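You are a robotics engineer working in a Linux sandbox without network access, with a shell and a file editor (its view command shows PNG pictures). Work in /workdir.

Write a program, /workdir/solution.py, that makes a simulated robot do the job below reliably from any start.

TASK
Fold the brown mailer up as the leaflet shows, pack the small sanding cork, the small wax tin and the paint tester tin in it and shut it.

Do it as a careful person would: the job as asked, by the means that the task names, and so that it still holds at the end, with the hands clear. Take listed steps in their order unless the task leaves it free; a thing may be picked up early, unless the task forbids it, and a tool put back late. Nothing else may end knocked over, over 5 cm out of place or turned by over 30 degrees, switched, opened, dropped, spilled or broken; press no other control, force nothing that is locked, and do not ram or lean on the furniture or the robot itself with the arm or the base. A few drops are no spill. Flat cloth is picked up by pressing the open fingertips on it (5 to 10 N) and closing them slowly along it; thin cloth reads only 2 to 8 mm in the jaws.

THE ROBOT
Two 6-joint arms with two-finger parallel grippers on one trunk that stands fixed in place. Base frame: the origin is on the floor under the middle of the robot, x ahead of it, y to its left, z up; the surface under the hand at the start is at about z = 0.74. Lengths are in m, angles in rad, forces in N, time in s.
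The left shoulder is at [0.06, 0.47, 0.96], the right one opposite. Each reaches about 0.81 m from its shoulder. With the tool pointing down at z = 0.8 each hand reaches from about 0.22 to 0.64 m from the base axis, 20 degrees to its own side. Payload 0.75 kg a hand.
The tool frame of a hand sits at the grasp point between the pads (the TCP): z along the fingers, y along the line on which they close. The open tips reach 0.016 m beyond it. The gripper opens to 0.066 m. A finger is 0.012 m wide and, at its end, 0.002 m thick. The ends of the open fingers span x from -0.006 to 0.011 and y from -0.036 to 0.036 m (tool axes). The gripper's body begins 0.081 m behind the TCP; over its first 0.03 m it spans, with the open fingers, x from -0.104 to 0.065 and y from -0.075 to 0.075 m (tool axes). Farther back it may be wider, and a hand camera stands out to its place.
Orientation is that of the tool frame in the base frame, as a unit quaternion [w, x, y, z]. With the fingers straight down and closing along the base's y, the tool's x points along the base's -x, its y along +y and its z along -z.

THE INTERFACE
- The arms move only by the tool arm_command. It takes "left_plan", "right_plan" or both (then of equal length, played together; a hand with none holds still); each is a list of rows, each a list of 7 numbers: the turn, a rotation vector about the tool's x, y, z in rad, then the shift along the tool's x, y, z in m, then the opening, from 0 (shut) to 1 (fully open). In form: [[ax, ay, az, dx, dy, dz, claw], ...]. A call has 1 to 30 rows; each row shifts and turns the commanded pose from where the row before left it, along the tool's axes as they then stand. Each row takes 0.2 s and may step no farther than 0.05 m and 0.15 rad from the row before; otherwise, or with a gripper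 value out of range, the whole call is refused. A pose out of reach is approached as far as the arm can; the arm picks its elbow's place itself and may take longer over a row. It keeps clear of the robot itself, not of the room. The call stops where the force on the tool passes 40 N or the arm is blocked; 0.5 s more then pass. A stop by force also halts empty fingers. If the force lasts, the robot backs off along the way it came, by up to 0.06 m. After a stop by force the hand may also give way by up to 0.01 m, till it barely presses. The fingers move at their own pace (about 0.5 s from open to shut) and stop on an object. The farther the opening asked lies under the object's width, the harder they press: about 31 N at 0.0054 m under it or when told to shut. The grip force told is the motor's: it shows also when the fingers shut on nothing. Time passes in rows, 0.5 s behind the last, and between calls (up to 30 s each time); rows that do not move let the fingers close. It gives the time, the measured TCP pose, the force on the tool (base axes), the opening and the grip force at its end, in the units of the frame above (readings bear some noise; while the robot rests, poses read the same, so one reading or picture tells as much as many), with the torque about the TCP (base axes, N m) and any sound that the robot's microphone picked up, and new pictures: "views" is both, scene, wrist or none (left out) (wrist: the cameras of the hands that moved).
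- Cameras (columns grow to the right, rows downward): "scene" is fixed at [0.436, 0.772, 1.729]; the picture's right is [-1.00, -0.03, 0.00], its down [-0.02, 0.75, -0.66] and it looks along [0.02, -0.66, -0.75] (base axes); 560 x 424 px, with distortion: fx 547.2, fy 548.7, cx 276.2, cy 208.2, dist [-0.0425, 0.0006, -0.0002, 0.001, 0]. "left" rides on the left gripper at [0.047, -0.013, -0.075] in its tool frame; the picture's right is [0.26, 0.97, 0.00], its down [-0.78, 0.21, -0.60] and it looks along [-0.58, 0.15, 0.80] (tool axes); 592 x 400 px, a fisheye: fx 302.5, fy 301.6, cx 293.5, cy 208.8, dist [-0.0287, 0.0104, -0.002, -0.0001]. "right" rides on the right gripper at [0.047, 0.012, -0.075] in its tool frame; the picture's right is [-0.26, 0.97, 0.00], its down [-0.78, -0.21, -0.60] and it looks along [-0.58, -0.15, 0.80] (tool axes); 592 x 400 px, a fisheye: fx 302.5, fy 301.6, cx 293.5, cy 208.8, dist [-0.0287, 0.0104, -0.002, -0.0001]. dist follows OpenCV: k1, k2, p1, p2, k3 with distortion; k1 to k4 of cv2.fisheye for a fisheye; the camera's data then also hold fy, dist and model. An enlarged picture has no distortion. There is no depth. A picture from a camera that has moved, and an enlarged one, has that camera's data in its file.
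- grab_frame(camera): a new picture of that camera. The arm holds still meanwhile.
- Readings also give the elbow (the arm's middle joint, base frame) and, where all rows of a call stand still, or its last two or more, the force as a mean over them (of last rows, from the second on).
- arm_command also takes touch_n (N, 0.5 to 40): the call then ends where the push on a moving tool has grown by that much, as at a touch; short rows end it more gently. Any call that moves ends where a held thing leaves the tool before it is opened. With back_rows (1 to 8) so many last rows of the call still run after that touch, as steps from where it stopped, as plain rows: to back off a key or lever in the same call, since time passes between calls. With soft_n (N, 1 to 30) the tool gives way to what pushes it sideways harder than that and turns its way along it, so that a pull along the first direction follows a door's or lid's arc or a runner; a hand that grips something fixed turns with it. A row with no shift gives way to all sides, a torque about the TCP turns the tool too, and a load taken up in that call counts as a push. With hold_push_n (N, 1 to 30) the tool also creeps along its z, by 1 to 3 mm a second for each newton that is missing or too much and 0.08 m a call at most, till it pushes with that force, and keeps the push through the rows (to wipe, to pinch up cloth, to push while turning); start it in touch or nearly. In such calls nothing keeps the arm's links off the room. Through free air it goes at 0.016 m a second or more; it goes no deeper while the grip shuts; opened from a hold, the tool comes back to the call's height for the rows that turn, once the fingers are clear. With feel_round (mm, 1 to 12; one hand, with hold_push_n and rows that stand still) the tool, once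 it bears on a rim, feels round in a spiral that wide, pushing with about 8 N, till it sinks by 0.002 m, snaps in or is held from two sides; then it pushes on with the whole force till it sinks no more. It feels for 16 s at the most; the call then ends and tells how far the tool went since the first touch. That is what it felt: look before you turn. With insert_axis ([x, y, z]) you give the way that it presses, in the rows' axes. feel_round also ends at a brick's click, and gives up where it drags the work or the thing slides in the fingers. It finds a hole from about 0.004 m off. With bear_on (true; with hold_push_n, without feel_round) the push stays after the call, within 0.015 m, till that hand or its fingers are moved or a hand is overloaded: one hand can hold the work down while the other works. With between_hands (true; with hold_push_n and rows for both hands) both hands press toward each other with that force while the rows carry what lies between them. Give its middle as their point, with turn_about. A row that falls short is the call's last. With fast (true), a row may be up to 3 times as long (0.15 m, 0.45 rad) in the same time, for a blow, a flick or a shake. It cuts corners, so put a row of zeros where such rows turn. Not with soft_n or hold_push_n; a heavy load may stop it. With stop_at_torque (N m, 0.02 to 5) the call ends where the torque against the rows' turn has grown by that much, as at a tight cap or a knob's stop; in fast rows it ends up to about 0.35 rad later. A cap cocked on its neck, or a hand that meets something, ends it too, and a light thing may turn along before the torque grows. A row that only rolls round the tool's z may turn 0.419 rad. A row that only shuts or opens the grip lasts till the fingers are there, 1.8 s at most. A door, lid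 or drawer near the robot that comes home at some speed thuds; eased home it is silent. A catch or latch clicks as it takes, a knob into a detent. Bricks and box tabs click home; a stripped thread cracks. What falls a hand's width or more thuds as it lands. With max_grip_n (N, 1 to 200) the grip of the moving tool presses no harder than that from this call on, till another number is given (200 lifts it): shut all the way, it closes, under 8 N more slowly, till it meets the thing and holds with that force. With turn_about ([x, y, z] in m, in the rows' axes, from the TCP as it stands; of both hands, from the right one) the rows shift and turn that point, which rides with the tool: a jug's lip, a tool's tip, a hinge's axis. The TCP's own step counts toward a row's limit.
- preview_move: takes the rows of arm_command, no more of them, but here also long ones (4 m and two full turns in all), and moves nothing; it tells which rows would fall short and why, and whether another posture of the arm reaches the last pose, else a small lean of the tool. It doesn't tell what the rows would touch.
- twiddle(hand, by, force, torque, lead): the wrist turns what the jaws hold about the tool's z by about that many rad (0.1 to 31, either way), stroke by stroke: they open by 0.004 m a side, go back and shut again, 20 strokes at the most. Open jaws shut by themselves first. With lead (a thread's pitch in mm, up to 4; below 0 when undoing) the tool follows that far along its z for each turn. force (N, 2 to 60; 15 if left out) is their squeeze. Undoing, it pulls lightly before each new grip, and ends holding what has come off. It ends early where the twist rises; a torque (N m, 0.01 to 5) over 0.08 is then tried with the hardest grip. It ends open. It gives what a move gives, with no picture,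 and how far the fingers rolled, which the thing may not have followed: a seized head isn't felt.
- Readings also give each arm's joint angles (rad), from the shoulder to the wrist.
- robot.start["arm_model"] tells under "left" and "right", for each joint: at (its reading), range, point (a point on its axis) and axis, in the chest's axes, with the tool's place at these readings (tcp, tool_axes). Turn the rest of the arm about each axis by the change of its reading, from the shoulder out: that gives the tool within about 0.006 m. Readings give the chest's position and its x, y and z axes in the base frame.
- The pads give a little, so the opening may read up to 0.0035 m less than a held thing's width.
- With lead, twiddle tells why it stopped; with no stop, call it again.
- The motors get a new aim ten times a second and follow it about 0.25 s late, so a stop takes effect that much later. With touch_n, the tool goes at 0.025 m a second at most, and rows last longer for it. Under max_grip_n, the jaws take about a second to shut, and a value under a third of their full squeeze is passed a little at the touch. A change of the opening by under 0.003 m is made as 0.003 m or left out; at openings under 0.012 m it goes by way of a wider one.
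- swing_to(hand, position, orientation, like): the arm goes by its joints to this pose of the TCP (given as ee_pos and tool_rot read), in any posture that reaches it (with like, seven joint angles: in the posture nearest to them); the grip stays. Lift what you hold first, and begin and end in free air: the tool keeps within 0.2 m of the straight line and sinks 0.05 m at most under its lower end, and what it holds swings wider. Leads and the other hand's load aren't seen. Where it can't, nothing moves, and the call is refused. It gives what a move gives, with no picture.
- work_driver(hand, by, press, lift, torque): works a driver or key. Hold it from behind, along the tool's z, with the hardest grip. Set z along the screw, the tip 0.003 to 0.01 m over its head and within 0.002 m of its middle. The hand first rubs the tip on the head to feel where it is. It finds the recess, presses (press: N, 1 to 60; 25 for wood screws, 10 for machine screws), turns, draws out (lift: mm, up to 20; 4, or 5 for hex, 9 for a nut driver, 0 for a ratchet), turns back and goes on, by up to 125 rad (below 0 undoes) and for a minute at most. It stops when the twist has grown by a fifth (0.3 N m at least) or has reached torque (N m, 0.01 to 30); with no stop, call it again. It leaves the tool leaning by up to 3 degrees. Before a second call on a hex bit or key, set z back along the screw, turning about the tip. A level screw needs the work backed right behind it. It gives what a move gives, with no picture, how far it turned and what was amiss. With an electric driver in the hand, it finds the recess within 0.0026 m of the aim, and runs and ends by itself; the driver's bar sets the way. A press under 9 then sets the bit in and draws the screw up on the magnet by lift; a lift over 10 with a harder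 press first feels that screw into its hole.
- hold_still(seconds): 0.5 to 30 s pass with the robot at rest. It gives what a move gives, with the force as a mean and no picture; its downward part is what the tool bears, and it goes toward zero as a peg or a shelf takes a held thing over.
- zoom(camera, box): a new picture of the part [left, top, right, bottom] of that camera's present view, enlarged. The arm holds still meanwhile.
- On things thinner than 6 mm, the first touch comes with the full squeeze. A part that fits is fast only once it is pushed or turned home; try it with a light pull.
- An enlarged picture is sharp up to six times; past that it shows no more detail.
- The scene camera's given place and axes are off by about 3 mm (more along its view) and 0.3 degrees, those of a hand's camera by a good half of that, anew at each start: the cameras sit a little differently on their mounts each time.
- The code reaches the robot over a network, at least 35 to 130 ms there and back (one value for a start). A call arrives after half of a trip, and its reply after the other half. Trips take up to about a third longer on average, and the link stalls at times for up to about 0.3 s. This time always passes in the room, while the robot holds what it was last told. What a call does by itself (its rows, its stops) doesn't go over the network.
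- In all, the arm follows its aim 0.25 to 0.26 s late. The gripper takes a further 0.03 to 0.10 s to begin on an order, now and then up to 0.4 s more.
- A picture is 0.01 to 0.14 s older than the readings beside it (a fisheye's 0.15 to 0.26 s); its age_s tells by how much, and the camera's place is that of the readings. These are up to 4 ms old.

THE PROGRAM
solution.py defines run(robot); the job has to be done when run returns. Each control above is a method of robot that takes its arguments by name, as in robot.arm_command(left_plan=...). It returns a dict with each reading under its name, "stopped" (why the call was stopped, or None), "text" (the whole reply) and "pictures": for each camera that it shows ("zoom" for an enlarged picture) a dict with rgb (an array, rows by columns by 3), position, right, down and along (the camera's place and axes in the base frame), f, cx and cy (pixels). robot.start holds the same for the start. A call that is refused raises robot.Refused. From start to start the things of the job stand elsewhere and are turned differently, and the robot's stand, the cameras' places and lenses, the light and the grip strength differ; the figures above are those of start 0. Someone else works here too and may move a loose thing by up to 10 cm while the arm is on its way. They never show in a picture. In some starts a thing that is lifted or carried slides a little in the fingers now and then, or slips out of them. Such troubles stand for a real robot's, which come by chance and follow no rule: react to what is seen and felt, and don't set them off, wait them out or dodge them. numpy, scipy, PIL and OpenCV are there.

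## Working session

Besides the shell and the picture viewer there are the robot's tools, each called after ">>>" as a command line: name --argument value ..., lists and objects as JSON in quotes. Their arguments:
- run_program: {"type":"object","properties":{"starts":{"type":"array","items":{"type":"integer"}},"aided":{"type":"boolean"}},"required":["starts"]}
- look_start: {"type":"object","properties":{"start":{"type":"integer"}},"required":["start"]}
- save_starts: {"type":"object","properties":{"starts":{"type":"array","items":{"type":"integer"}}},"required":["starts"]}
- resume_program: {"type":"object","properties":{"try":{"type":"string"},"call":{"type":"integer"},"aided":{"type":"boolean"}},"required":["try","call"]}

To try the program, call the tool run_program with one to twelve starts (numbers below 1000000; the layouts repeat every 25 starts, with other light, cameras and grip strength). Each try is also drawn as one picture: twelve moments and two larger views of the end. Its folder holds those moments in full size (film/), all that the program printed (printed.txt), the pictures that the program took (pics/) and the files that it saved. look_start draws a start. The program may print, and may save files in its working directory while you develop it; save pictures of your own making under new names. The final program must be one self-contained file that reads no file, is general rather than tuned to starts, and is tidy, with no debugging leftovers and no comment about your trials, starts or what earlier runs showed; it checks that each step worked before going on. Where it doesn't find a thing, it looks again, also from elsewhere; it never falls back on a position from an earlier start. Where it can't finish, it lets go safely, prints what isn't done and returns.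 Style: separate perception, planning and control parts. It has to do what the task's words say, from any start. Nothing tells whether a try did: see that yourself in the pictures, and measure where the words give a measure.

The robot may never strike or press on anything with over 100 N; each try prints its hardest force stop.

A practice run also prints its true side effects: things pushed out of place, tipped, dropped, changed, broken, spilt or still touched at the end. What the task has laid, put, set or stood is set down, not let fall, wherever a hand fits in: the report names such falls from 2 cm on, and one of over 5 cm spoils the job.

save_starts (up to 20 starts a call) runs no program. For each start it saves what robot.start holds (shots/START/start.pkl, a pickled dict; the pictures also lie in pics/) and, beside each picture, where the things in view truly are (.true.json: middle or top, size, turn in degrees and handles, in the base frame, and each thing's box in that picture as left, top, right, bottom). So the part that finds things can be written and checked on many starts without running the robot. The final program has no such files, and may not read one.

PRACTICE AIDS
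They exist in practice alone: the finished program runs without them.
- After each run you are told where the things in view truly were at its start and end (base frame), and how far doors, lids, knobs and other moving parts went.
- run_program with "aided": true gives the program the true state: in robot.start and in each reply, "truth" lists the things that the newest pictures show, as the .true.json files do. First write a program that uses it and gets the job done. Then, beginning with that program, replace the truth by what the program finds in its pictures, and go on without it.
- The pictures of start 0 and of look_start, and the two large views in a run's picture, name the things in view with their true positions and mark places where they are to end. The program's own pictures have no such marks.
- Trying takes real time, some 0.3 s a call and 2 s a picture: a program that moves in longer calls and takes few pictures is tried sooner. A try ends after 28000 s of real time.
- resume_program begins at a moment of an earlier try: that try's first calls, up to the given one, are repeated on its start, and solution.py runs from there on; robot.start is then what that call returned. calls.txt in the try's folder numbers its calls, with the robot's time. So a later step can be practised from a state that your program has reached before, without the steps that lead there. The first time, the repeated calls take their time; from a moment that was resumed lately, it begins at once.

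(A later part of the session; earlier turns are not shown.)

```bash
cd /workdir; cat src/b_model.py src/d_room.py; cat exp/full.py mk.sh; cat tools/p7.py; ls tools exp; ls runs/071_start201/pics | grep png | tr '\n' ' '
```

```text
# ======================================================================================
# The mailer. Its frame lies on the table under the middle of the floor panel:
# x (u) runs toward the lid, y (v) to the left, z up. Panels are given as they lie flat.
# ======================================================================================

CARD = 2.7
HALF_DEPTH, HALF_WIDTH, WALL = 54.0, 88.3, 58.0
EAR_END_V, INNER_V, INNER_END_V = 133.7, 153.2, 207.7
LID_U, TUCK_U = 112.0, 216.0


class Panel:
    """A stiff panel on a crease. `creased` lists the polygon's sides that are creases, not cuts."""

    def __init__(self, parent, hinge, outward, polygon, creased):
        self.parent = parent
        self.hinge = np.array([*hinge, CARD / 2])
        self.outward = np.array([*outward, 0.0])
        self.axis = np.cross(self.outward, EZ)
        self.polygon = np.array(polygon, float)
        self.creased = [i % len(polygon) for i in creased]

    def turned(self, angle):
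        return turn_about(self.hinge, self.axis, angle)


def _both_halves(half):
    return half + [(u, -v) for u, v in half[::-1]]


def _build_panels():
    panels = {
        "floor": Panel(None, (0, 0), (1, 0), _both_halves([(-54, 88.3), (54, 88.3)]), [0, 1, 2, 3]),
        "front": Panel("floor", (-HALF_DEPTH, 0), (-1, 0),
                       _both_halves([(-54, 85), (-112, 85), (-112, 10.5), (-104.5, 7.4), (-101.5, 0.1)]), [0, -2, -1]),
        "back": Panel("floor", (HALF_DEPTH, 0), (1, 0), _both_halves([(54, 85), (112, 85)]), [0, 1, 2, 3]),
        "lid": Panel("back", (LID_U, 0), (1, 0), _both_halves([(112, 77), (216, 77)]), [0, 1, 2, 3]),
        "tuck": Panel("lid", (TUCK_U, 0), (1, 0), _both_halves(
            [(216, 72.3), (246.7, 72.3), (254.4, 70.8), (260.8, 66.4), (265.2, 60), (266.7, 52.3)]), [-1]),
    }
    ear = [(57, 85), (57, 129.7), (61, 133.7), (93.7, 133.7), (108.2, 109.3), (109.2, 85)]
    wing = [(114, 77), (116, 87.3), (122.3, 97.3), (130.7, 107), (143, 116.7), (158, 125.3), (191.7, 125.3), (208.5, 77)]
    inner = [(50.7, 153.2), (48, 207.7), (39, 207.7), (37, 210.7), (20, 210.7), (18, 207.7)]
    for s in SIDES:
        for name, parent, polygon, creased in (
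            ("front ear", "front", [(-u, v) for u, v in ear], [-1]),
            ("back ear", "back", ear, [-1]),
            ("outer", "floor", [(-55, 88.3), (-55, 146.4), (55, 146.4), (55, 88.3)], [1, 3]),
            ("top", ("outer", s), [(-51, 146.4), (-51, 153.2), (51, 153.2), (51, 146.4)], [1, 3]),
            ("inner", ("top", s), [(-u, v) for u, v in inner] + inner[::-1], [-1]),
            ("wing", "lid", wing, [-1]),
        ):
            panels[name, s] = Panel(parent, (0, s * polygon[0][1]), (0, s), [(u, s * v) for u, v in polygon], creased)
    return panels


PANELS = _build_panels()
BACK, FRONT = 1, -1
WALL_AT = {BACK: "back", FRONT: "front"}
EAR_AT = {BACK: "back ear", FRONT: "front ear"}
ROLLED = {"outer": 89.6, "top": 82.0, "inner": 98.0, "front ear": 89.6, "back ear": 89.6}
SIDE_PANELS = ("outer", "top", "inner")

# Creases that hang on each other are told apart by trying the shapes in which they can come to rest.
USUAL_FOLDS = [{(name, side): angle for name, angle in zip(SIDE_PANELS, angles)} for side in SIDES
               for angles in ((0, 5, 5), (25, 12, 6), (49, 30, 8), (51, 43, 69), (65, 47, 50), (82, 45, 55), (90, 82, 98))]
USUAL_FOLDS += [{"lid": lid, "tuck": tuck}
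                for lid, tuck in ((0, 0), (0, 52), (15, 55), (30, 58), (45, 62), (60, 70), (75, 90), (85, 60), (90, 90))]


def label(name):
    return name if isinstance(name, str) else f"{NAME[name[1]]} {name[0]}"


def hangs_on(name, other):
    return name is not None and (name == other or hangs_on(PANELS[name].parent, other))


def as_left(name, side):
    """What a panel is to the left hand, if it is `name` to the hand on `side`."""
    return name if isinstance(name, str) else (name[0], name[1] * side)


def kept(angle, seconds=1.0):
    """About where a crease comes to rest after it has been held at `angle`."""
    return np.interp(seconds, [1, 6, 20], [0.52, 0.62, 0.655]) * (angle - 12.5)


class Mailer:
    """Where the mailer lies, how far each crease is folded, and which sides are locked by their tabs."""

    def __init__(self, frame, folds=None, locked=()):
        self.frame, self.locked = frame, locked
        self.folds = {name: 0.0 for name in PANELS} | (folds or {}) | self.locked_folds()

    def at(self, frame):
        return Mailer(frame, self.folds, self.locked)

    def folded(self, folds):
        return Mailer(self.frame, self.folds | folds, self.locked)

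    def differs(self, folds):
        return max((abs(angle - self.folds[name]) for name, angle in folds.items()), default=0.0)

    def is_rolled(self, side):
        """An outer wall stays upright only while its inner wall, which is hard to see, is down in the box."""
        return self.folds["outer", side] > (80 if self.folds["top", side] + self.folds["inner", side] > 150 else 86)

    def locked_folds(self):
        walls = {"front": 89.6, "back": 89.6} if len(self.locked) == 2 else {}
        return {"floor": 0.0} | walls | {(name, side): angle for side in self.locked for name, angle in ROLLED.items()}

    def free_folds(self):
        return {name: angle for name, angle in self.folds.items() if name not in self.locked_folds()}

    def folds_from(self, side):
        return {as_left(name, side): angle for name, angle in self.folds.items()}

    def placement(self, name):
        """Takes a point of a panel from the flat blank to the mailer's frame."""
        panel = PANELS[name]
        if panel.parent is None:
            return np.eye(4)
        return self.placement(panel.parent) @ panel.turned(self.folds[name])

    def placements(self):
        """For each panel, the pose that takes its points from the flat blank to the base frame."""
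        placed = {None: self.frame}
        for name, panel in PANELS.items():
            placed[name] = placed[panel.parent] @ panel.turned(self.folds[name]) if self.folds[name] else placed[panel.parent]
        return np.array([placed[name] for name in PANELS])


class Thing(NamedTuple):
    """A thing to pack. Its frame lies under its middle; the jaws close along its y, across `width`.

    Its top's colour, against the table's, is given by two ranges: of log(red / blue), and of how much
    log(red / green) exceeds a third of that.
    """

    name: str
    length: float
    width: float
    height: float
    is_round: bool
    brownness: tuple
    redness: tuple

    @property
    def radius(self):
        return self.width / 2 if self.is_round else np.hypot(self.length, self.width) / 2


CORK = Thing("sanding cork", 68.0, 44.0, 19.0, False, (0.47, 1.2), (0.01, 0.2))
WAX = Thing("wax tin", 50.0, 50.0, 20.0, True, (-0.1, 0.3), (-0.12, -0.012))
PAINT = Thing("paint tester tin", 44.0, 44.0, 26.0, True, (0.4, 1.4), (-0.2, -0.005))
THINGS = (CORK, WAX, PAINT)


# ---- finding a way through free air


def _hand_shape():
    """Spheres (x, y, z, radius) that cover the hand, and for each the jaw that it rides on."""
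    finger = [(3, 1.5, 13, 4.5), (2, 3.5, 4, 7), (1, 7, -8, 10), (-1, 11, -22, 14),
              (-9, 14, -40, 13), (9, 14, -40, 13), (-14, 16, -62, 15), (14, 16, -62, 15)]
    spheres = [(x, jaw * y, z, r, jaw) for jaw in (1, -1) for x, y, z, r in finger]
    spheres += [(0, y, -88, 22, 0) for y in range(-60, 61, 24)] + [(0, 0, z, 36, 0) for z in (-120, -155, -195)]
    spheres += [(52, y, -81, 17, 0) for y in (-12, 12)] + [(-90, 0, -118, 35, 0), (-45, 0, -112, 18, 0)]
    return np.array(spheres, float)


HAND_SPHERES = _hand_shape()
FOREARM_SPHERES = np.array([60.0, 120.0, 180.0, 240.0])
ARM_RADII = np.r_[HAND_SPHERES[:, 3], np.full(len(FOREARM_SPHERES), 40.0)]


def hand_spheres(step):
    return apply(step.pose, HAND_SPHERES[:, :3] + np.outer(HAND_SPHERES[:, 4], step.opening / 2 * EY))


def arm_spheres(linkage, q, opening):
    axes, points, T = _links(linkage.side, q + linkage.offsets)
    return apply(linkage.base, np.vstack([hand_spheres(Step(T, opening)), points[3] - np.outer(FOREARM_SPHERES, axes[3])]))


def arms_gap(left, right):
    """How near the arms come to each other with the hands at these steps."""
    a, b = (arm_spheres(Linkage(side, None), solve_arm(side, step.pose), step.opening)
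            for side, step in zip(SIDES, (left, right)))
    return (cdist(a, b) - ARM_RADII - ARM_RADII[:, None]).min()


def hand_gap(step, blocks):
    centres = hand_spheres(step)
    beyond = [np.maximum(np.abs(apply(inverse(frame), centres)) - half, 0) for frame, half in blocks]
    return min(((np.linalg.norm(b, axis=1) - HAND_SPHERES[:, 3]).min() for b in beyond), default=np.inf)


def block(frame, low, high):
    """An obstacle: the pose of its middle and its half sizes."""
    low, high = np.array(low, float), np.array(high, float)
    return frame @ pose(p=(low + high) / 2), (high - low) / 2


def mailer_blocks(mailer):
    return [block(mailer.frame @ mailer.placement(name), [*panel.polygon.min(0), 0], [*panel.polygon.max(0), CARD])
            for name, panel in PANELS.items()]


TABLE = block(np.eye(4), (-500, -1500, 0), (1500, 1500, TABLE_Z))
STAND = block(np.eye(4), (-200, -700, 770), (195, 700, 848))  # the robot's own
BACK_OF_TABLE = block(np.eye(4), (660, -1500, 0), (1500, 1500, TABLE_Z + 300))
FIXED_BLOCKS = [TABLE, STAND, BACK_OF_TABLE]


class Room:
    """What one arm has to keep clear of."""

    def __init__(self, linkage, opening, blocks, other_arm):
        self.linkage, self.opening, self.other_arm = linkage, opening, other_arm
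        self.into = np.array([inverse(frame) for frame, _ in FIXED_BLOCKS + blocks])
        self.half = np.array([half for _, half in FIXED_BLOCKS + blocks])

    def gaps(self, way):
        """For each posture, how far the arm is from each fixed block, from the loose ones and from the other arm."""
        centres = np.array([arm_spheres(self.linkage, q, self.opening) for q in way])
        local = (centres.reshape(-1, 3) @ self.into[:, :3, :3].reshape(-1, 3).T).reshape(*centres.shape[:2], -1, 3)
        beyond = np.maximum(np.abs(local + self.into[:, :3, 3]) - self.half, 0)
        to_fixed, to_loose = np.hsplit((np.sqrt((beyond**2).sum(3)) - ARM_RADII[:, None]).min(1), [len(FIXED_BLOCKS)])
        to_arm = (cdist(centres.reshape(-1, 3), self.other_arm) - ARM_RADII).min(1).reshape(len(way), -1) - ARM_RADII
        return np.c_[to_fixed, to_loose.min(1, initial=1e3), to_arm.min(1)]

    def way(self, start, goal, wanted=20.0):
        """Joint angles, row by row, from `start` to `goal`: a short way that keeps its distance."""
        end_gaps = self.gaps([start, goal])

        def judge(vias):
            way = joint_rows([start, *vias, goal])
            rows = np.arange(len(way))[:, None]
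            due = np.minimum(wanted, np.minimum(end_gaps[0] + 3 * rows, end_gaps[1] + 3 * rows[::-1]))
            gaps = self.gaps(way)
            lack = np.maximum(due - gaps, 0)
            blocked = np.any(gaps < np.minimum(end_gaps.min(0) - 3, 2))
            return len(way) + (lack**2).sum() / 10 + 50 * blocked, lack.max(), blocked, vias

        best = judge([])
        rng = np.random.default_rng(0)
        for attempt in range(400):
            if best[1] < 4 and not best[2] and (attempt == 0 or attempt > 80):
                break
            if attempt % 2 and len(best[3]):
                vias = best[3] + rng.normal(0, 0.06, (2, 6))
            else:
                vias = np.linspace(start, goal, 6)[[1, 4]] + rng.normal(0, 0.2, (2, 6)) - [0, 0.15, 0, 0, 0, 0]
            best = min(best, judge(np.clip(vias, TRAVEL_LOW, TRAVEL_HIGH)), key=lambda verdict: verdict[0])
        if best[2]:
            raise Trouble(f"there is no free way for the {NAME[self.linkage.side]} hand")
        return joint_rows([start, *best[3], goal])


TRAVEL_LOW, TRAVEL_HIGH = JOINT_LOW + 0.2, JOINT_HIGH - [0.2, 0.05, 0.05, 0.2, 0.2, 0.2]


def joint_rows(corners):
    rows = [corners[0]]
    for a, b in zip(corners, corners[1:]):
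        rows += list(np.linspace(a, b, 2 + int((np.abs(b - a) * [18, 18, 14, 8, 9, 7]).max()))[1:])
    return np.array(rows)


def run(robot):
    watch(); dev_run(robot)
#!/bin/bash
# mk.sh exp/x.py [checkpoint.pkl ...]
cd /workdir; cat src/*.py exp/dev.py > solution.py
x=$1; shift
[ -n "$1" ] && echo "CK='$(for f in "$@"; do base64 -w0 $f; echo -n ' '; done)'" >> solution.py
cat $x >> solution.py; python3 -c "import ast;ast.parse(open('solution.py').read())"; date
# overlay of fits: p7.py RUN:NNNN ...
import sys; sys.path.insert(0,'/workdir/tools')
from p6 import *
ims=[]
for a in sys.argv[1:]:
    d,n=a.split(':'); r=get(sorted(glob.glob(f'/workdir/runs/*{d}/rec_{int(n):04d}_*.pkl'))[-1]); m=fit_mailer(r['views'],r['cases'],r['loose'])
    if m is None: print('NONE'); m=r['cases']
    t=refine_mailer(r['views'],Mailer(m.frame,r['folds'],m.locked),[]); f=refine_mailer(r['views'],m,[])
    for tag,f in (('fit',f),('true',t)): print(a,tag,f.score(),*[f'{short(k)}={f.mailer.folds[k]:.0f}:{s:.0f}/{d:.0f}' for k,d,s in zip(PANELS,f.due,f.seen)])
    ims+=[overlay(g,v,m) for v in r['views']]
montage(ims,3 if len(ims)!=4 else 2)
exp:
base0.py
cal0.pkl
dev.py
full.py
s1.py
s2.py
sidelib.py
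x.py

tools:
c1.py
c2.py
c3.py
c4.py
c5.py
c6.py
cal0.py
cal1.py
cam.py
clear.py
d1.py
dist.py
dry.py
dryclear.py
ed.py
fit0.py
grid.py
grip0.py
h1.py
jm.py
kp.py
kp2.py
mont.py
opt.py
p1.py
p2.py
p3.py
p4.py
p5.py
p6.py
p7.py
p8.py
p9.py
plat.py
plot.py
q1.py
reach.py
rec.py
rect0.py
s1.py
s10.py
s11.py
s12.py
s13.py
s14.py
s2.py
s3.py
s4.py
s5.py
s6.py
s7.py
s8.py
s9.py
sum.py
t1.py
top.py
truthgeo.py
000_left.png 000_right.png 000_scene.png 005_left.png 006_right.png 007_zoom.png 009_left.png 010_right.png 011_zoom.png 016_left.png 020_left.png 024_left.png 029_right.png 034_right.png 039_right.png 043_right.png 047_right.png 052_left.png 053_right.png 054_zoom.png 057_left.png 061_left.png 065_left.png 068_left.png 072_left.png 076_left.png 089_left.png 093_left.png 097_left.png 110_left.png 113_left.png 117_left.png 129_left.png 151_left.png 152_right.png 153_zoom.png 176_left.png 177_right.png 178_zoom.png 180_left.png 181_right.png 182_zoom.png 186_left.png 191_left.png 196_left.png 199_left.png 202_left.png 207_right.png 211_right.png 216_right.png 219_right.png 223_right.png 227_left.png 228_right.png 229_zoom.png 236_right.png 237_zoom.png 249_right.png 250_zoom.png 261_right.png 262_zoom.png 268_left.png 269_right.png 270_zoom.png 285_left.png 286_right.png 287_zoom.png 294_right.png 295_zoom.png 306_right.png 307_zoom.png 318_right.png 319_zoom.png 326_left.png 327_right.png 328_zoom.png 340_left.png 341_right.png 342_zoom.png 348_right.png 349_zoom.png 361_right.png 362_zoom.png 374_right.png 375_zoom.png 385_right.png 386_zoom.png 397_right.png 398_zoom.png 404_left.png 405_right.png 406_zoom.png 412_left.png 413_zoom.png 425_left.png 426_zoom.png 438_left.png 439_zoom.png 450_left.png 451_zoom.png 461_left.png 462_zoom.png 468_left.png 469_right.png 470_zoom.png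 477_left.png 478_zoom.png 489_left.png 490_zoom.png 501_left.png 502_zoom.png 508_left.png 509_right.png 510_zoom.png 516_left.png 517_zoom.png 539_left.png 540_right.png 541_zoom.png 545_left.png 546_right.png 547_zoom.png 555_right.png 556_zoom.png 567_right.png 568_zoom.png 579_right.png 580_zoom.png 597_left.png 598_right.png 599_zoom.png 609_left.png 610_right.png 611_zoom.png 616_left.png 628_left.png 632_left.png 633_right.png 634_zoom.png 638_left.png 651_left.png 655_left.png 656_right.png 657_zoom.png 661_left.png 673_left.png 677_left.png 678_right.png 679_zoom.png 685_right.png 686_zoom.png 698_right.png 699_zoom.png 709_right.png 710_zoom.png 716_left.png 717_right.png 718_zoom.png 725_left.png 726_zoom.png 729_left.png 730_zoom.png 733_left.png 734_zoom.png 
```

>>> save_starts --starts '[201]'

```text
shots/201: start.pkl, pics/000_scene.true.json, pics/000_right.true.json, pics/000_left.true.json
```

```bash
cd /workdir; cat tools/p6.py; sed -n 1,200p exp/dev.py; grep -n "def overlay" -A25 tools/*.py | head -60
```

```text
# evaluate fit_mailer on recordings: p6.py RUNPREFIX[:from[:to]]...
import os; os.environ['OMP_NUM_THREADS']='1'; os.environ['OPENBLAS_NUM_THREADS']='1'
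import sys,time; sys.path.insert(0,'/workdir/tools')
from rec import *
from multiprocessing import Pool
g=load_src(); globals().update({k:v for k,v in g.items() if not k.startswith('__')})
np.set_printoptions(precision=1,suppress=True,linewidth=200)
def short(n): return n if isinstance(n,str) else ''.join(w[0] for w in n[0].split())+'LR'[n[1]<0]
def get(p):
    r=load(g,p)
    if 'expected' in r: r['cases']=Mailer(*r['expected']); return r
    if 'cases' in r: r['cases']=Mailer(*r['cases'][0]); return r
    m=Mailer(*r['prior']); t=Mailer(r['frame'],r['folds']); L=r['loose']=list(r.get('loose',['lid']))
    r['cases']=Mailer(m.frame,m.folds,tuple(s for s in SIDES if t.is_rolled(s) and m.is_rolled(s) and L!=[('outer',s)]))
    return r
def one(p):
    r=get(p); t=time.time(); m=fit_mailer(r['views'],r['cases'],r['loose']); t=time.time()-t
    if m is None: return p,None,None,t
    e=place_of(m.frame)-place_of(r['frame']); e[2]=wrap(e[2])
    return p,e,{k:(m.folds[k],r['folds'][k],k in r['loose']) for k in PANELS},t
if __name__=='__main__':
  ALL={}
  for arg in sys.argv[1:]:
   a,lo,hi=(arg.split(':')+['','',''])[:3]
   for d in sorted(glob.glob('/workdir/runs/'+a+'*')):
    with Pool(2) as P: R=P.map(one,[f for f in sorted(glob.glob(d+'/rec_*fit.pkl')) if int(lo or 0)<=int(f[-12:-8])<=int(hi or 9999)],1)
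    E=np.array([e for _,e,_,_ in R if e is not None]); mid=np.median(E,0)
    print('==',d[-12:],len(R),'gauge',mid,'sd',E.std(0),'%.1fs max %.1f'%(np.mean([r[3] for r in R]),max([r[3] for r in R],default=0)),flush=True)
    for p,e,f,t in R:
        if e is None: print('  ',p[-12:-8],'NONE'); continue
        for k,(a,b,l) in f.items(): ALL.setdefault(short(k),[]).append(a-b)
        bad=' '.join(f'{short(k)}{"*"*l}={a:.0f}({b:.0f})' for k,(a,b,l) in f.items() if abs(a-b)>(3 if k in('front','back','lid') else 14 if k[0] in('top','inner') else 5))
        if bad or (abs(e-mid)>[2,2,1.2]).any(): print('  ',p[-12:-8],e-mid,bad)
  print(*[f'{k}:{np.median(v):.1f}/{np.percentile(np.abs(v),90):.1f}' for k,v in ALL.items()])
# ---- development helpers (never in the final program)
import pickle,os,time
T0=time.time()
np.set_printoptions(precision=1,suppress=True,linewidth=200)
class Spy:
    def __init__(s,robot,n0=0): s.r=robot; s.start=robot.start; s.Refused=robot.Refused; s.n=n0; s.last=robot.start; s.th={}; s.t=0; s._t(robot.start)
    def _t(s,r):
        s.t=int(r.get('t') or s.t)
        for t in r.get('truth',[]): s.th[t['name'].replace('brown mailer ','')]=dict(t,n=s.n)
    def __getattr__(s,k):
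        def f(**kw):
            s.n+=1; r=getattr(s.r,k)(**kw); s.last=r; s._t(r)
            ex={a:b for a,b in r.items() if a not in('text','t','truth','pictures','stops so far') and not a.startswith(('stopped ','left_','right_','chest','left joints','right joints')) and b}
            if ex: LOG('  call',s.n,str(ex)[:190])
            return r
        return f
    def ang(s,*names):
        return ' '.join(f"{n}={s.th[n]['now']:.0f}{'' if s.th[n]['n']==s.n else '?'}" for n in (names or [k for k,v in s.th.items() if abs(v.get('now',0))>1]) if n in s.th)
    def box(s):
        if 'brown mailer' not in s.th: return ''
        t=s.th['brown mailer']; b=np.r_[np.array(t['centre'])*1000,t['yaw'],t['tilt']]
        if abs(b-s.__dict__.get('_b',0)).max()<1.5: return ''
        s._b=b; return 'box %d %d %d yaw %d tilt %d'%tuple(b)
def LOG(*a):
    with open('log.txt','a') as f: f.write(' '.join(map(str,a))+'\n')
TN={'front':'front wall','back':'back wall','lid':'lid','tuck':'tuck flap'}
for _s in SIDES:
    for _a,_b in (('front ear',)*2,('back ear',)*2,('outer','outer wall'),('top','wall top'),('inner','inner wall'),('wing','lid wing')): TN[_a,_s]=NAME[_s]+' '+_b
def short(n): return n if isinstance(n,str) else ''.join(w[0] for w in n[0].split())+'LR'[n[1]<0]
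def true_mailer(R):
    if 'brown mailer' not in R.th: return Mailer(BENCH)
    t=R.th['brown mailer']; return Mailer(on_table(t['centre'][0]*1000,t['centre'][1]*1000,t['yaw']+90),{k:R.th[v]['now'] for k,v in TN.items() if v in R.th})
def changes(R):
    old=R.__dict__.setdefault('_a',{}); o=[]
    for k,v in TN.items():
        if v in R.th and abs(R.th[v]['now']-old.get(k,0))>1: old[k]=R.th[v]['now']; o.append(f'{short(k)}={old[k]:.0f}')
    return ' '.join(o)+' '+R.box()
class _P(pickle.Pickler):
    def persistent_id(s,o):
        if isinstance(o,Spy): return 'robot'
        if isinstance(o,type) and globals().get(o.__name__) is o and o.__module__==Rig.__module__: return o.__name__
def save(job,name):
    R=job.rig.robot
    with open(f'ck_{name}.pkl','wb') as f: _P(f).dump((R.n,R.th,job))
    pass
def restore(robot):
    import base64,io
    R=Spy(robot)
    class U(pickle.Unpickler):
        def persistent_load(s,p): return R if p=='robot' else globals()[p]
    q=np.array(robot.start['right_joint angles'])[[0,1,3,4,5,6]]
    R.n,th,job=min((U(io.BytesIO(base64.b64decode(c))).load() for c in CK.split()),key=lambda c:abs(c[2].rig.arms[RIGHT].q-q).sum()); R.th=th|R.th
    return job
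SG=np.array([100,600,400,30,150,30.])
THN={CORK:'small sanding cork',WAX:'small wax tin',PAINT:'paint tester tin'}
G={}
def true_place(R,th):
    t=R.th.get(THN[th])
    return t and shifted(on_table(t['centre'][0]*1000,t['centre'][1]*1000,t['yaw']-90),EZ*(t['foot_top_z'][0]*1000-740))
def record(kind,views,**k):
    R=G['R']; V=[]
    for v in views: V.append({x:(y if x!='rgb' else cv2.imencode('.png',y)[1].tobytes()) for x,y in v.__dict__.items() if x in('rgb','arms','side','q','focal','centre','model','dist','frame','white')})
    m=true_mailer(R); j=G['job']; c=j.rig.calibration
    pickle.dump(dict(k,kind=kind,views=V,frame=m.frame,folds=m.folds,th=R.th,n=R.n,prior=j.mailer and (j.mailer.frame,j.mailer.folds),holds=j.holds,places={t.name:p for t,p in j.places.items()},cal=({s:tuple(l) for s,l in c.arms.items()},c.scene)),open(f'rec_{R.n:04d}_{kind}.pkl','wb'))
def watch():
    o=dict(globals())
    def fb(views):
        r=o['find_blank'](views); record('blank',views); LOG('    blank',None if r is None else place_of(r),place_of(true_mailer(G['R']).frame)); return r
    def fm(views,m,loose):
        r=o['fit_mailer'](views,m,loose); R=G['R']; record('fit',views,loose=loose,expected=(m.frame,m.folds,m.locked),got=r and (r.frame,r.folds)); t=true_mailer(R)
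        if r is None: LOG('    ??',R.n,'fit None',changes(R)); return r
        d=place_of(r.frame)-place_of(t.frame)-G.setdefault('gauge',0); fresh=lambda k:R.th.get(TN[k],{}).get('n',0)>=R.n-2
        bad=[f'{short(k)} {r.folds[k]:.0f}/{t.folds[k]:.0f}' for k in TN if fresh(k) and abs(r.folds[k]-t.folds[k])>4]
        if not R.th: LOG('    saw',R.n,place_of(r.frame).round(),*[f'{short(k)}={r.folds[k]:.0f}' for k in TN if abs(r.folds[k]-G.setdefault('f',{}).get(k,0))>3 or k in loose]); G['f']=r.folds
        elif bad or abs(d).max()>2.5: LOG('    ??',R.n,'fit',d,*bad); G['gauge']+=d*[1,1,0]
        return r
    def ft(th,view):
        r,sure=o['find_thing'](th,view); record('thing',[view]); t=true_place(G['R'],th)
        if not sure or t is None or abs((place_of(r)-place_of(t)-G.get('gauge',0))[:2]).max()>7: LOG('    ?',G['R'].n,th.name,sure,None if r is None else place_of(r).round(),None if t is None else place_of(t).round())
        return r,sure
    def bs(view,spots): r=o['bare_spots'](view,spots); record('bare',[view],spots=spots); return r
    ref=Calibrator.refined
    def rf(s,views,frame):
        record('cal',views); r=ref(s,views,frame); LOG('    cal',len(views),len(s.sightings),*[(a.offsets*1000).round() for a in r.arms.values()]); return r
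    Calibrator.refined=rf
    globals().update(find_blank=fb,fit_mailer=fm,find_thing=ft,bare_spots=bs)
def _hook():
    follow=Rig.follow
    def f(s,paths,*a,**k):
        try: follow(s,paths,*a,**k)
        finally:
            for side,steps in paths.items():
                R=s.robot; A=s.arms[side]; F=G['job'].mailer.frame; Q=F[:3,:3].T*np.array([[1],[side],[1]]); ch=changes(R)
                if ch.strip() or np.linalg.norm(A.miss)>4: LOG('   ',R.n,NAME[side][0],(Q@(apply(steps[-1].pose,TIP)-F[:3,3])).round().astype(int),'m',(Q@A.miss).round().astype(int),'f',(Q@(A.push+np.linalg.lstsq(jacobian(side,A.q)[:3].T/SG[:,None],A.servo.STIFFNESS*(A.servo.aim-A.q)/SG,rcond=None)[0])).round().astype(int),'w%.0f'%A.width,ch)
    Rig.follow=f
    def wrap(name,ck):
        g=getattr(Job,name)
        def h(s,*a,**k):
            R=s.rig.robot
            if ck=='stage': s.stage=name
            if ck: save(s,'%04d'%R.n)
            LOG('#',R.n,name,*[getattr(x,'__name__',getattr(x,'name',x)) for x in a if not isinstance(x,np.ndarray)],'| t',R.t,'real',int(time.time()-T0),changes(R))
            return g(s,*a,**k)
        setattr(Job,name,h)
    for n in STAGES: wrap(n,'stage')
    for n in 'set_aside drag shift nip_ear raise_wall stand_wall_up turn_flap crimp_flap nip_side raise_side lock_side pack shut_lid'.split(): wrap(n,True)
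    for n in ('let_go',): wrap(n,False)
    seek=Job.seek
    def sk(s,things,side):
        seek(s,things,side); R=s.rig.robot
        for th in things:
            t=R.th.get(THN[th])
            if t: LOG('    seen',th.name,np.array(t['centre'])*1000,t['yaw'],t['tilt'],'in box',apply(inverse(true_mailer(R).frame),np.array(t['centre'])*1000).round() if s.stage=='pack_things' else '')
    Job.seek=sk
STAGES='survey make_room fold_walls fold_ears fold_sides pack_things shut'.split()
_hook()
def print(*a): LOG('!!',*a)
def dev_run(robot,until=None,before=None):
    import traceback
    if 'CK' in globals(): job=restore(robot)
    else: job=Job(Spy(robot)); job.stage='survey'; job.rig.scene.rgb=np.broadcast_to(np.zeros((),bool),job.rig.scene.rgb.shape[:2]+(0,))
    G.update(job=job,R=job.rig.robot)
    try:
        if before: before(job)
        for st in STAGES[STAGES.index(job.stage):]:
            getattr(job,st)()
            if st==until: break
        LOG('DONE',G['R'].n,G['R'].t,'real',int(time.time()-T0),changes(G['R'])); save(job,'%04d'%G['R'].n)
    except Exception: LOG('FAILED',G['R'].n,traceback.format_exc()[-700:])
tools/rec.py:23:def overlay(g,v,mailer,camera=None,base=None):
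tools/rec.py-24-    im=(v.rgb if base is None else base).copy(); e=g['Edges'](v,v.frame if camera is None else camera,mailer.placements()[None]); f=e.find(2.5)[1]
tools/rec.py-25-    for p,ok in zip(e.pixels,f): cv2.circle(im,(int(p[0]*4+.5),int(p[1]*4+.5)),4,(0,160,255) if ok else (255,0,0),-1,cv2.LINE_AA,2)
tools/rec.py-26-    return im
```

```bash
cd /workdir; cat src/d_plan.py
```

```text
# ======================================================================================
# Planning. Strokes are lists of steps for the left hand in the mailer's frame; the right hand
# mirrors them. `end` is BACK or FRONT.
# ======================================================================================

WIDE = 62.0
SKIN = CARD / 2 + 1.0  # from the middle of the card to the middle of a fingertip that touches it
NEAR_BENCH = on_table(305, 0, 0)  # where both hands can work on the mailer while its lid lies flat
BENCH = on_table(428, 0, 0)  # and once the lid is up
SIDE_BENCH = {side: on_table(425, -33 * side, 0) for side in SIDES}
PACKING_BENCH = on_table(420, 42, 0)  # where the left hand reaches down into the box
NIP_FORCE = 7.0
TABLE_EDGE = 285.0  # from here on there is table under a fingertip


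def hand(point, tilt, roll, opening=0.0, jaw=0):
    """The step that puts a fingertip (`jaw` +1 or -1), or the middle between both, at `point`.

    The hand leans outward by `tilt`. At `roll` 0 the jaw +1 lies toward the lid and the hand's camera
    outward; at 90 that jaw lies outward and the camera toward the front.
    """
    upright = np.array([[0, 1.0, 0], [1, 0, 0], [0, 0, -1]])
    R = turn(EX, -tilt) @ turn(EZ, roll) @ upright
    return Step(pose(R, point - R @ (TIP + jaw * (opening / 2 + 1) * EY)), opening)


def pinch(folds, name, point, toward, face=1, opening=0.0, jaw=0):
    """Jaws round a panel, the fingertips at its `point` and pointing `toward` a heading, both as it lay flat.

    With `face` 1 the jaw +1 is on the panel's outside. With a `jaw` given, that one touches the panel.
    """
    z, y = np.array([cosd(toward), sind(toward), 0]), -face * EZ
    R = np.stack([np.cross(y, z), y, z], 1)
    touching = TIP + jaw * max(opening - CARD, 0) / 2 * EY
    return Step(Mailer(None, folds).placement(name) @ pose(R, [*point, CARD / 2] - R @ touching), opening)


def backed_off(step, distance):
    return step.moved(-distance * step.pose[:3, 2])


# ---- looking


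def aimed(tips, target, roll):
    """Open jaws at `tips`, with the hand's camera looking past them at `target` (base frame)."""
    ray = unit(np.subtract(target, tips))
    R = turn(EZ, heading(ray) + 90) @ hand(np.zeros(3), np.degrees(np.arccos(-ray[2])), roll).pose[:3, :3] @ turn(EY, 26)
    return Step(pose(R, tips - R @ TIP), FULL_OPENING)


LOOKOUTS = [step.placed(BENCH) for step in (hand(np.array([-35, 205, 175]), 19, 0, FULL_OPENING),
                                            aimed(np.array([-110, 135, 190]), (0, 15, 55), 0),
                                            hand(np.array([25, 240, 240]), 19, -10, FULL_OPENING))]
ASIDE = hand(np.array([-70, 340, 200]), 19, 0, FULL_OPENING).placed(BENCH)


def calibration_views(side, frame, extra_height):
    """Looks at the blank from postures that differ in every joint."""
    target = apply(frame, [50, 0, 0]) * [1, side, 1]
    origin = np.array([0, max(target[1] * 0.7, -70), TABLE_Z + extra_height])
    views = (((430, 230, 100), 0), ((440, 120, 130), -85), ((370, 30, 150), -40), ((290, 60, 140), 30), ((330, 190, 110), 85))
    steps = [aimed(origin + tips, target, roll).mirrored(side) for tips, roll in views]
    return [step for step in steps if reaches(side, [step, step])]


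def looking_down(side, point, height=170.0):
    way = (shoulder(side) - point) * [1, 1, 0]
    tips = point + height * (unit(way) * np.interp(np.linalg.norm(way), [300, 700], [0.18, 1.15]) + EZ)
    return aimed(tips * [1, side, 1], point * [1, side, 1], 0).mirrored(side)


def close_view(point, blocks):
    """A list with the side and the step from which a hand best sees a point on the table; it may be empty."""
    sides = sorted(SIDES, key=lambda side: -side * (point[1] + 100))
    views = [(side, looking_down(side, point, height)) for height in (125, 170, 230) for side in sides]
    return [(side, step) for side, step in views
            if reaches(side, [step, step]) and hand_gap(step, blocks + FIXED_BLOCKS) > 15][:1]


def search_views(near, blocks):
    """Sides and steps from which the hands see all of the table in reach; the nearest first."""
    aims = [(side, np.array([x, y, TABLE_Z])) for side, x, y in (
        (LEFT, 440, 100), (LEFT, 480, 240), (LEFT, 320, 200), (LEFT, 560, -120), (LEFT, 360, 400), (LEFT, 440, 440),
        (RIGHT, 280, -120), (RIGHT, 600, 40), (RIGHT, 480, -80), (RIGHT, 420, -280))]
    aims.sort(key=lambda aim: np.linalg.norm(aim[1] - near) - 100 * aim[0])
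    return [(side, step) for side, point in aims if hand_gap(step := looking_down(side, point), blocks) > 15]


# ---- holding and moving the mailer


def floor_hold():
    return hand([-16, 56, 0], 53, 0, 36).resting_at(CARD).pushing(-20 * EZ)


def flap_hold():
    return hand([0, 140, 0], 45, 0, 60).resting_at(CARD).pushing(-14 * EZ)


def rim_hold(force=15.0):
    """One fingertip on top of a finished side wall; the other, against its outside, keeps it out of the way of the lid."""
    return hand([0, HALF_WIDTH - 6, WALL + CARD], 68, 90, 15, -1).pushing([0, -force / 4, -force])


def front_hold(folds):
    """A grip on the front wall: as it is taken, and with the wall set upright."""
    leaning, upright = (pinch({"front": wall}, "front", (-88, 35), -32, -1) for wall in (folds["front"], 89.5))
    return upright.placed_like(leaning), upright


def back_ear_hold(folds):
    """A grip on a back ear that keeps the back wall from leaning out under the lid's weight."""
    ear = "back ear", LEFT
    return [flap_held(folds | {"back": wall}, ear, folds[ear]) for wall in (folds["back"], 86)]


def is_near(frame, target, way=15.0, angle=5.0):
    change = inverse(target) @ frame
    return np.hypot(*change[:2, 3]) < way and abs(heading(change[:3, 0])) < angle


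def dragging(side, name, frames):
    """Steps (base frame) in which a hand presses on the middle of a flat panel and takes it along; or None."""
    middle = np.array([*(PANELS[name].polygon.min(0) + PANELS[name].polygon.max(0)) / 2, CARD])
    points, halfway = np.array([apply(frame, middle) for frame in frames]), frames[len(frames) // 2]
    if points[:, 0].min() < TABLE_EDGE:
        return None
    pushes = 3 * unit(np.diff(points, axis=0, prepend=points[:1])) - 6 * EZ
    to_shoulder = heading(apply(inverse(halfway), shoulder(side)) - middle) - 90 * side
    for tilt, swing in ((28, 15), (45, 45), (8, 20), (45, 15), (45, -15)):
        step = hand(np.zeros(3), tilt, 0, 20).mirrored(side).placed(pose(turn(EZ, to_shoulder - side * swing), middle))
        steps = [step.resting_at(CARD).placed(frame).pushing(push) for frame, push in zip(frames, pushes)]
        whole = [backed_off(steps[0], 80)] + steps + [backed_off(steps[-1], 80)]
        if reaches(side, whole) and min(hand_gap(s, [STAND]) for s in whole) > 8:
            return steps
    return None


def drag(mailer, target):
    """For each hand that takes part, steps (base frame) that drag the mailer toward `target`; and where it gets to.

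    It takes two hands, far apart, to turn it; while much of the turn is left, they keep it farther from the robot.
    """
    level = [name for name, T in zip(PANELS, mailer.placements())
             if T[2, 2] > cosd(6) and np.ptp(PANELS[name].polygon, axis=0).prod() > 5000]
    start, change = place_of(mailer.frame), place_of(target) - place_of(mailer.frame)
    change[2] = wrap(change[2])

    def course(way, turning):
        whole = change + np.interp((1 - turning) * abs(change[2]), [10, 60], [0, 65]) * EX
        return [on_table(*start + s * whole * [way, way, turning]) for s in np.linspace(0, 1, 7)]

    for frames in (course(*shares) for shares in ((1, 1), (1, 0.6), (0.7, 0.7), (0.7, 0.35), (0.4, 0.3))):
        ways = [[way for name in level if (way := dragging(side, name, frames))] for side in SIDES]
        options = [(abs(apart - 260) - min(gap, 60), {LEFT: left, RIGHT: right}) for left, right in product(*ways)
                   if (apart := np.linalg.norm(left[0].lowest - right[0].lowest)) > 200
                   and (gap := min(map(arms_gap, left, right))) > 25]
        if options:
            return min(options, key=lambda option: option[0])[1], frames[-1]
    frames = course(1, 0)
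    for side, name in product(SIDES, level):
        if way := dragging(side, name, frames):
            return {side: way}, frames[-1]
    raise Trouble("the mailer lies out of reach")


def reaches(side, steps):
    """Whether an arm can go through these steps (base frame) without a twirl of its wrist."""
    joints = [solve_arm(side, blend(a.pose, b.pose, s), 0.03) for a, b in zip(steps, steps[1:]) for s in (0, 0.33, 0.67, 1)]
    return all(q is not None and q[4] > 0.2 for q in joints) and np.abs(np.diff(joints, axis=0)).max() < 1.5


# ---- lifting flaps off the table


def at_edge(point, tilt=5.0):
    return hand(point, tilt, 90, WIDE, 1)


def nip_arc(start, radius, top):
    """A fingertip that presses against a flap's cut edge carries it up by friction."""
    return [at_edge(start + radius * np.array([0, cosd(a) - 1, sind(a)]), 5 - a / 4)
            .pushing([0, -NIP_FORCE * cosd(a), -NIP_FORCE * sind(a)]) for a in np.linspace(0, top, 5)[1:]]


# ---- front and back wall


def ear_held_low(end, wall, ear=50.0, opening=0.0):
    name = EAR_AT[end], LEFT
    return pinch({WALL_AT[end]: wall, name: ear}, name, (end * 92, 94), -118 if end == BACK else -70, 1, opening, 1)


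def under_ear(end):
    """The outer jaw slides under a raised ear as a wedge, and the jaws shut on it."""
    slide = [hand([end * u, v, z], 58, 90, WIDE, 1) for u, v, z in ((82, 146, 12), (82, 141, 3), (84, 124, 3), (90, 102, 5))]
    return slide + [ear_held_low(end, 0, 45, WIDE)] + [ear_held_low(end, 0, 50, w) for w in (50, 40, 30, 20, 10, 0, 0)]


def wall_raised(end, angles):
    return [ear_held_low(end, a, np.interp(a, [0, 60, 80], [50, 40, 30] if end == BACK else [50, 48, 48])) for a in angles]


def wall_led(end, wall, ear=None):
    """A grip on an ear by which its wall can be bent right over: the ear is turned so that the hand stays aloft."""
    name = EAR_AT[end], LEFT
    if ear is None:
        ear = np.interp(wall, [60, 80, 105, 135], [25, 12, -15, -20])
    toward = -128 if end == BACK else np.interp(wall, [30, 70], [-56, -52])
    return pinch({WALL_AT[end]: wall, name: ear}, name, (end * 90, 106), toward, -end)


def wall_gripped(end, wall, ear):
    return wall_led(end, wall, max(ear, 50 - wall)).placed_like(wall_led(end, wall, ear))


def wall_overbent(end, mailer):
    """Steps (base frame) in which the right hand bends a wall over, and steps that bring it back and onto the bench."""
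    halfway = on_table(380, 0, 12) if end == BACK else shifted(BENCH, 12 * EX)

    def led(frame, *angles):
        return wall_led(end, *angles).mirrored(RIGHT).placed(frame)

    over = [led(blend(mailer.frame, halfway, np.interp(angle, [60, 120], [0, 1])), angle)
            for angle in np.linspace(mailer.folds[WALL_AT[end]], 146, 11)[1:]]
    back = [led(halfway, *angles) for angles in ((130,), (118,), (105,), (94, -10), (84, -4))]
    return over, back + [led(BENCH, 84, 2 * end)]


# ---- ears, wings and tuck flap


class Flap(NamedTuple):
    """How a free flap is gripped to turn it, and how the jaws come at it to crimp its crease."""

    grip: tuple
    toward: tuple  # at the start, the middle and the end of the turn
    face: int
    crimp_toward: float = 0.0
    crimp_radius: float = 0.0
    crimp_force: float = 0.0


FLAPS = {
    ("back ear", LEFT): Flap((85, 111), (-135, -144, -136), 1, -120, 24, 1.5),
    ("front ear", LEFT): Flap((-88, 108), (-16,) * 3, -1, -53, 24, 1.5),
    ("wing", LEFT): Flap((167, 106), (-150,) * 3, 1, -120, 34, 2.5),
    "tuck": Flap((246, 57), (-105,) * 3, -1),
}


def flap_held(folds, name, angle):
    flap = FLAPS[name]
    return pinch(folds | {name: angle}, name, flap.grip, np.interp(angle, [0, 55, 120], flap.toward), flap.face)


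def propped(folds, share=1.0):
    """The folds with the front and back wall set nearly upright, or a share of the way there."""
    return folds | {wall: folds[wall] + share * max(84 - folds[wall], 0) for wall in WALL_AT.values()}


def flap_turned(folds, name, low, top):
    return [flap_held(propped(folds, s), name, low + s * (top - low)) for s in np.linspace(0, 1, 7)]


def crimp(folds, name):
    """One jaw sweeps a flap round from behind; then both press it down on the panel that bears it."""
    panel, flap = PANELS[name], FLAPS[name]
    foot, radius = panel.hinge + flap.grip[0] * EX, flap.crimp_radius

    def sweep(angle):
        height = radius * sind(angle) - SKIN * cosd(angle)
        opening = height + np.interp(angle, [102, 125], [10, 2.3])
        point = foot + (radius * cosd(angle) + SKIN * sind(angle)) * panel.outward
        step = pinch({}, "floor", point[:2], flap.crimp_toward, flap.face, opening).moved((height - opening / 2 - 1) * EZ)
        push = -flap.crimp_force * np.clip((angle - folds[name]) / 50, 0, 1) * panel.outward
        upright, leaning = (step.pushing(push).placed(Mailer(None, propped(folds, share)).placement(panel.parent))
                            for share in (1, np.interp(angle, [102, 140], [0, 1])))
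        return upright.placed_like(leaning).pushing(upright.push)

    return [sweep(angle) for angle in (*np.linspace(min(folds[name] - 30, 60), 102, 5), 122, 140, 157, 172)]


# ---- side walls


def on_inner(outer, top, inner):
    """Where (v, z) a fingertip touches the outside of the inner wall."""
    mailer = Mailer(None, {("outer", LEFT): outer, ("top", LEFT): top, ("inner", LEFT): inner})
    return apply(mailer.placement(("inner", LEFT)), [0, INNER_V + 20, -1])[1:]


def side_lift(mailer, side):
    """How high the free edge of a side stands."""
    return apply(mailer.placement(("inner", side)), [0, side * INNER_END_V, 0])[2]


def side_raised():
    """The outer jaw slides under the inner wall, raises the side and lays the inner wall level."""

    def outer_jaw(place, lean):
        point = np.array([-15.0, *place])
        return hand(point, 58 - lean / 3, 90, WIDE, 1).placed(turn_about(point, EY, -lean))

    slide = [outer_jaw(place, 0) for place in ((222, 12), (217, 3), (195, 3), (172, 4))]
    return slide + [outer_jaw(on_inner(*folds), folds[0] / 9) for folds in (
        (10, 12, 12), (30, 10, 10), (50, 10, 10), (70, 12, 12), (90, 16, 14), (91, 32, 18), (91, 48, 22), (91, 62, 26))]


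def astride(place, tilt, opening, jaw):
    """The jaws on either side of a side wall, with the inner (+1) or outer (-1) fingertip at `place` (v, z)."""
    point = np.array([-18.0, *place])
    return hand(point, tilt, -90, opening, jaw).placed(turn_about(point, EY, -7))


def side_pinched(height, opening):
    return astride((HALF_WIDTH + SKIN, height), 0, opening, -1)


def side_rolled(folds):
    """Strokes in which the jaws stand a side up, tip its inner wall into the box and go down wide on either side of it.

    A side that is curled already is stood up by the outer jaw, any other by the inner one.
    """
    if folds["top", LEFT] + folds["inner", LEFT] > 72:
        tipping = [astride((v, 41), 24, WIDE, -1) for v in (155, 130, 112)]
        closing = [astride((103, 43), 21, 52, -1), astride((95, 45), 16, 40, -1)]
    else:
        tipping = [astride(on_inner(*angles), 12, WIDE, 1)
                   for angles in ((40, 15, 5), (65, 25, 10), (88, 40, 20), (88, 62, 28), (86, 72, 40))]
        closing = [astride(on_inner(88, 72, 40), 12, opening, 1) for opening in (50, 40)]
    sinking = [astride((HALF_WIDTH + SKIN + 1, z), tilt, opening, -1)
               for z, tilt, opening in ((48, 10, 29), (42, 6, 26), (34, 2, 26), (24, 0, 30), (18, 0, 33), (10, 0, 35))]
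    return tipping, closing, sinking[:2], sinking[2:]


def side_gathered():
    return [side_pinched(10, opening) for opening in (29, 23, 17, 9.6)]


def side_rubbed():
    """The jaws close lightly and rub the inner wall down, so that its tabs sink into their slots."""
    return [side_pinched(15, 9.6)] * 4 + [side_pinched(2, 9.6)]


def side_eased():
    return [side_pinched(height, 14) for height in (10, 15, 15)]


def side_released():
    return [side_pinched(15, 10).opened(22), astride((85, 76), 14, 0, 1).opened(22)]


# ---- lid


def lid_led(lid, tuck, reach=30.0):
    """One fingertip on the outside of the lid and one on that of the tuck flap, `reach` from their crease."""
    mailer = Mailer(None, {"back": 90, "lid": lid, "tuck": tuck})
    on_lid = apply(mailer.placement("lid"), [TUCK_U - 20, 0, -0.5])
    on_tuck = apply(mailer.placement("tuck"), [TUCK_U + reach, 0, -0.5])
    lean = np.interp(lid, [0, 60], [62, 9])
    y = unit(on_lid - on_tuck)
    z = cosd(lean) * np.cross(EY, y) - sind(lean) * EY
    R = np.stack([np.cross(y, z), y, z], 1)
    return Step(pose(R, (on_lid + on_tuck) / 2 - R @ (TIP + 5 * EX)), np.linalg.norm(on_lid - on_tuck))


def lid_pressed(lid, opening=0.0):
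    point = apply(Mailer(None, {"back": 90, "lid": lid}).placement("lid"), [TUCK_U - 18, 0, -1])
    return hand(point, 11, 0, opening, 1)


def lid_tucked(lid, tuck):
    """Brings the lid down while it curls the tuck flap in, until that is behind the front wall."""
    stages = [(20, 58), (32, 78), (42, 98), (50, 114), (62, 116), (68, 112, 26), (73, 108, 22)]
    return ([lid_led(lid, tuck - 10, 25)] + [lid_led(max(a, lid), max(b, tuck), *reach) for a, b, *reach in stages]
            + [lid_led(74, 60, 20), lid_pressed(76, 20)])


# ---- things


class Berth(NamedTuple):
    """Where a thing is set down in the box, how the hand leans meanwhile, and how far it is then pushed outward."""

    u: float
    v: float
    yaw: float
    tilt: float
    outward: float


BERTHS = {CORK: Berth(2, -28, 0, 16, 24), WAX: Berth(-17, 24, 0, 5, 26), PAINT: Berth(23, 9, -20, 27, 0)}
PARKING_YAW = 60.0
PARKING = [on_table(x, y, PARKING_YAW) for x in range(330, 451, 20) for y in range(400, 526, 25)]
HANDOVER = [on_table(x, y, 40) for x in range(320, 421, 25) for y in range(20, 146, 25)]
LOW_CARRY, HIGH_CARRY = 38.0, 80.0
REACHING_LEANS = [(0, 0), (-15, 0), (-30, 0), (-42, 0), (-47, 1), (-47, -1)]


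def at_thing(yaw, tilt, askew=0):
    """Jaws round a thing, in its frame. The hand leans back from the heading `yaw` by `tilt`, and to one side if `askew`."""
    R = turn(EZ, yaw + 14 * askew) @ turn(EX, -13 * askew) @ turn(EY, -tilt) @ turn(EX, 180)
    return Step(pose(R, -R @ TIP), 0.0).resting_at(6 + 3 * abs(askew))


def thing_block(thing, place):
    return block(place, (-thing.length / 2, -thing.width / 2, 0), (thing.length / 2, thing.width / 2, thing.height))


def in_the_way(place):
    """Whether a thing lies where the blank or the hands will pass while the mailer is folded."""
    return place[1, 3] < 370


def in_the_box(place, mailer):
    return np.all(np.abs(apply(inverse(mailer.frame), place[:3, 3])) < [HALF_DEPTH, HALF_WIDTH, WALL / 2])


def grasps(thing, place, side, leans, blocks):
    """The ways for a hand to take a thing, best first, as steps in the thing's frame."""
    options = []
    for tilt, askew in leans:
        for yaw in range(0, 360, 15 if thing.is_round else 180):
            grasp = at_thing(yaw, tilt, askew)
            step = grasp.placed(place).opened(FULL_OPENING)
            if reaches(side, [hovering(step), step, step.moved(LOW_CARRY * EZ)]):
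                twist = abs(wrap(heading(step.pose[:3, 0]) - PARKING_YAW))
                crowding = max(10 - hand_gap(step, blocks + [STAND]), 0)
                options.append((abs(tilt) / 15 + 3 * abs(askew) + twist / 500 + crowding, grasp))
    return [grasp for _, grasp in sorted(options, key=lambda option: option[0])]


def hovering(step):
    return backed_off(step, 65).opened(FULL_OPENING)


def transfer(thing, place, side, spots, blocks):
    """Steps (base frame) that take a thing from its place to the first of the `spots` that will do; or None."""
    for grasp in grasps(thing, place, side, REACHING_LEANS, blocks):
        start = grasp.placed(place)
        for spot in spots:
            ends = [grasp.placed(spot @ pose(turn(EZ, yaw))) for yaw in range(0, 360, 45 if thing.is_round else 180)]
            for end in sorted(ends, key=lambda step: -step.pose[:3, 1] @ start.pose[:3, 1]):
                steps = [start, start.moved(LOW_CARRY * EZ), end.moved(LOW_CARRY * EZ), end]
                if hand_gap(end.opened(FULL_OPENING), blocks + [STAND]) > 5 and reaches(side, steps):
                    return steps
    return None


def stowing(thing, place, frame, blocks):
    """Steps (base frame) in which the left hand takes a thing from its place to its berth in the box; or None."""
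    berth = BERTHS[thing]
    end = at_thing(berth.yaw, berth.tilt).moved([berth.u, berth.v, CARD])
    beside = end.moved([-15 - berth.u, 155 - berth.v, 0])
    lift, way = HIGH_CARRY, [end.moved([-20 * sind(berth.tilt), 0, HIGH_CARRY]), end]
    if apply(inverse(frame), place[:3, 3])[1] > 155:
        lift, way = LOW_CARRY, [beside.moved(LOW_CARRY * EZ), beside.moved(HIGH_CARRY * EZ)] + way
    for grasp in grasps(thing, place, LEFT, [(berth.tilt, 0)], blocks):
        steps = [grasp.placed(place), grasp.placed(place).moved(lift * EZ)] + [step.placed(frame) for step in way]
        if reaches(LEFT, steps):
            return steps
    return None


def pushed_out(step, berth):
    """The inner finger pushes a thing toward the side wall, while the hand leans away from that wall."""
    sign = np.sign(berth.v)
    inner_tip = apply(step.pose, TIP) - sign * step.opening / 2 * EY
    return step.placed(turn_about(inner_tip, EX, sign * berth.outward * 0.75)).moved(sign * berth.outward * EY)
```

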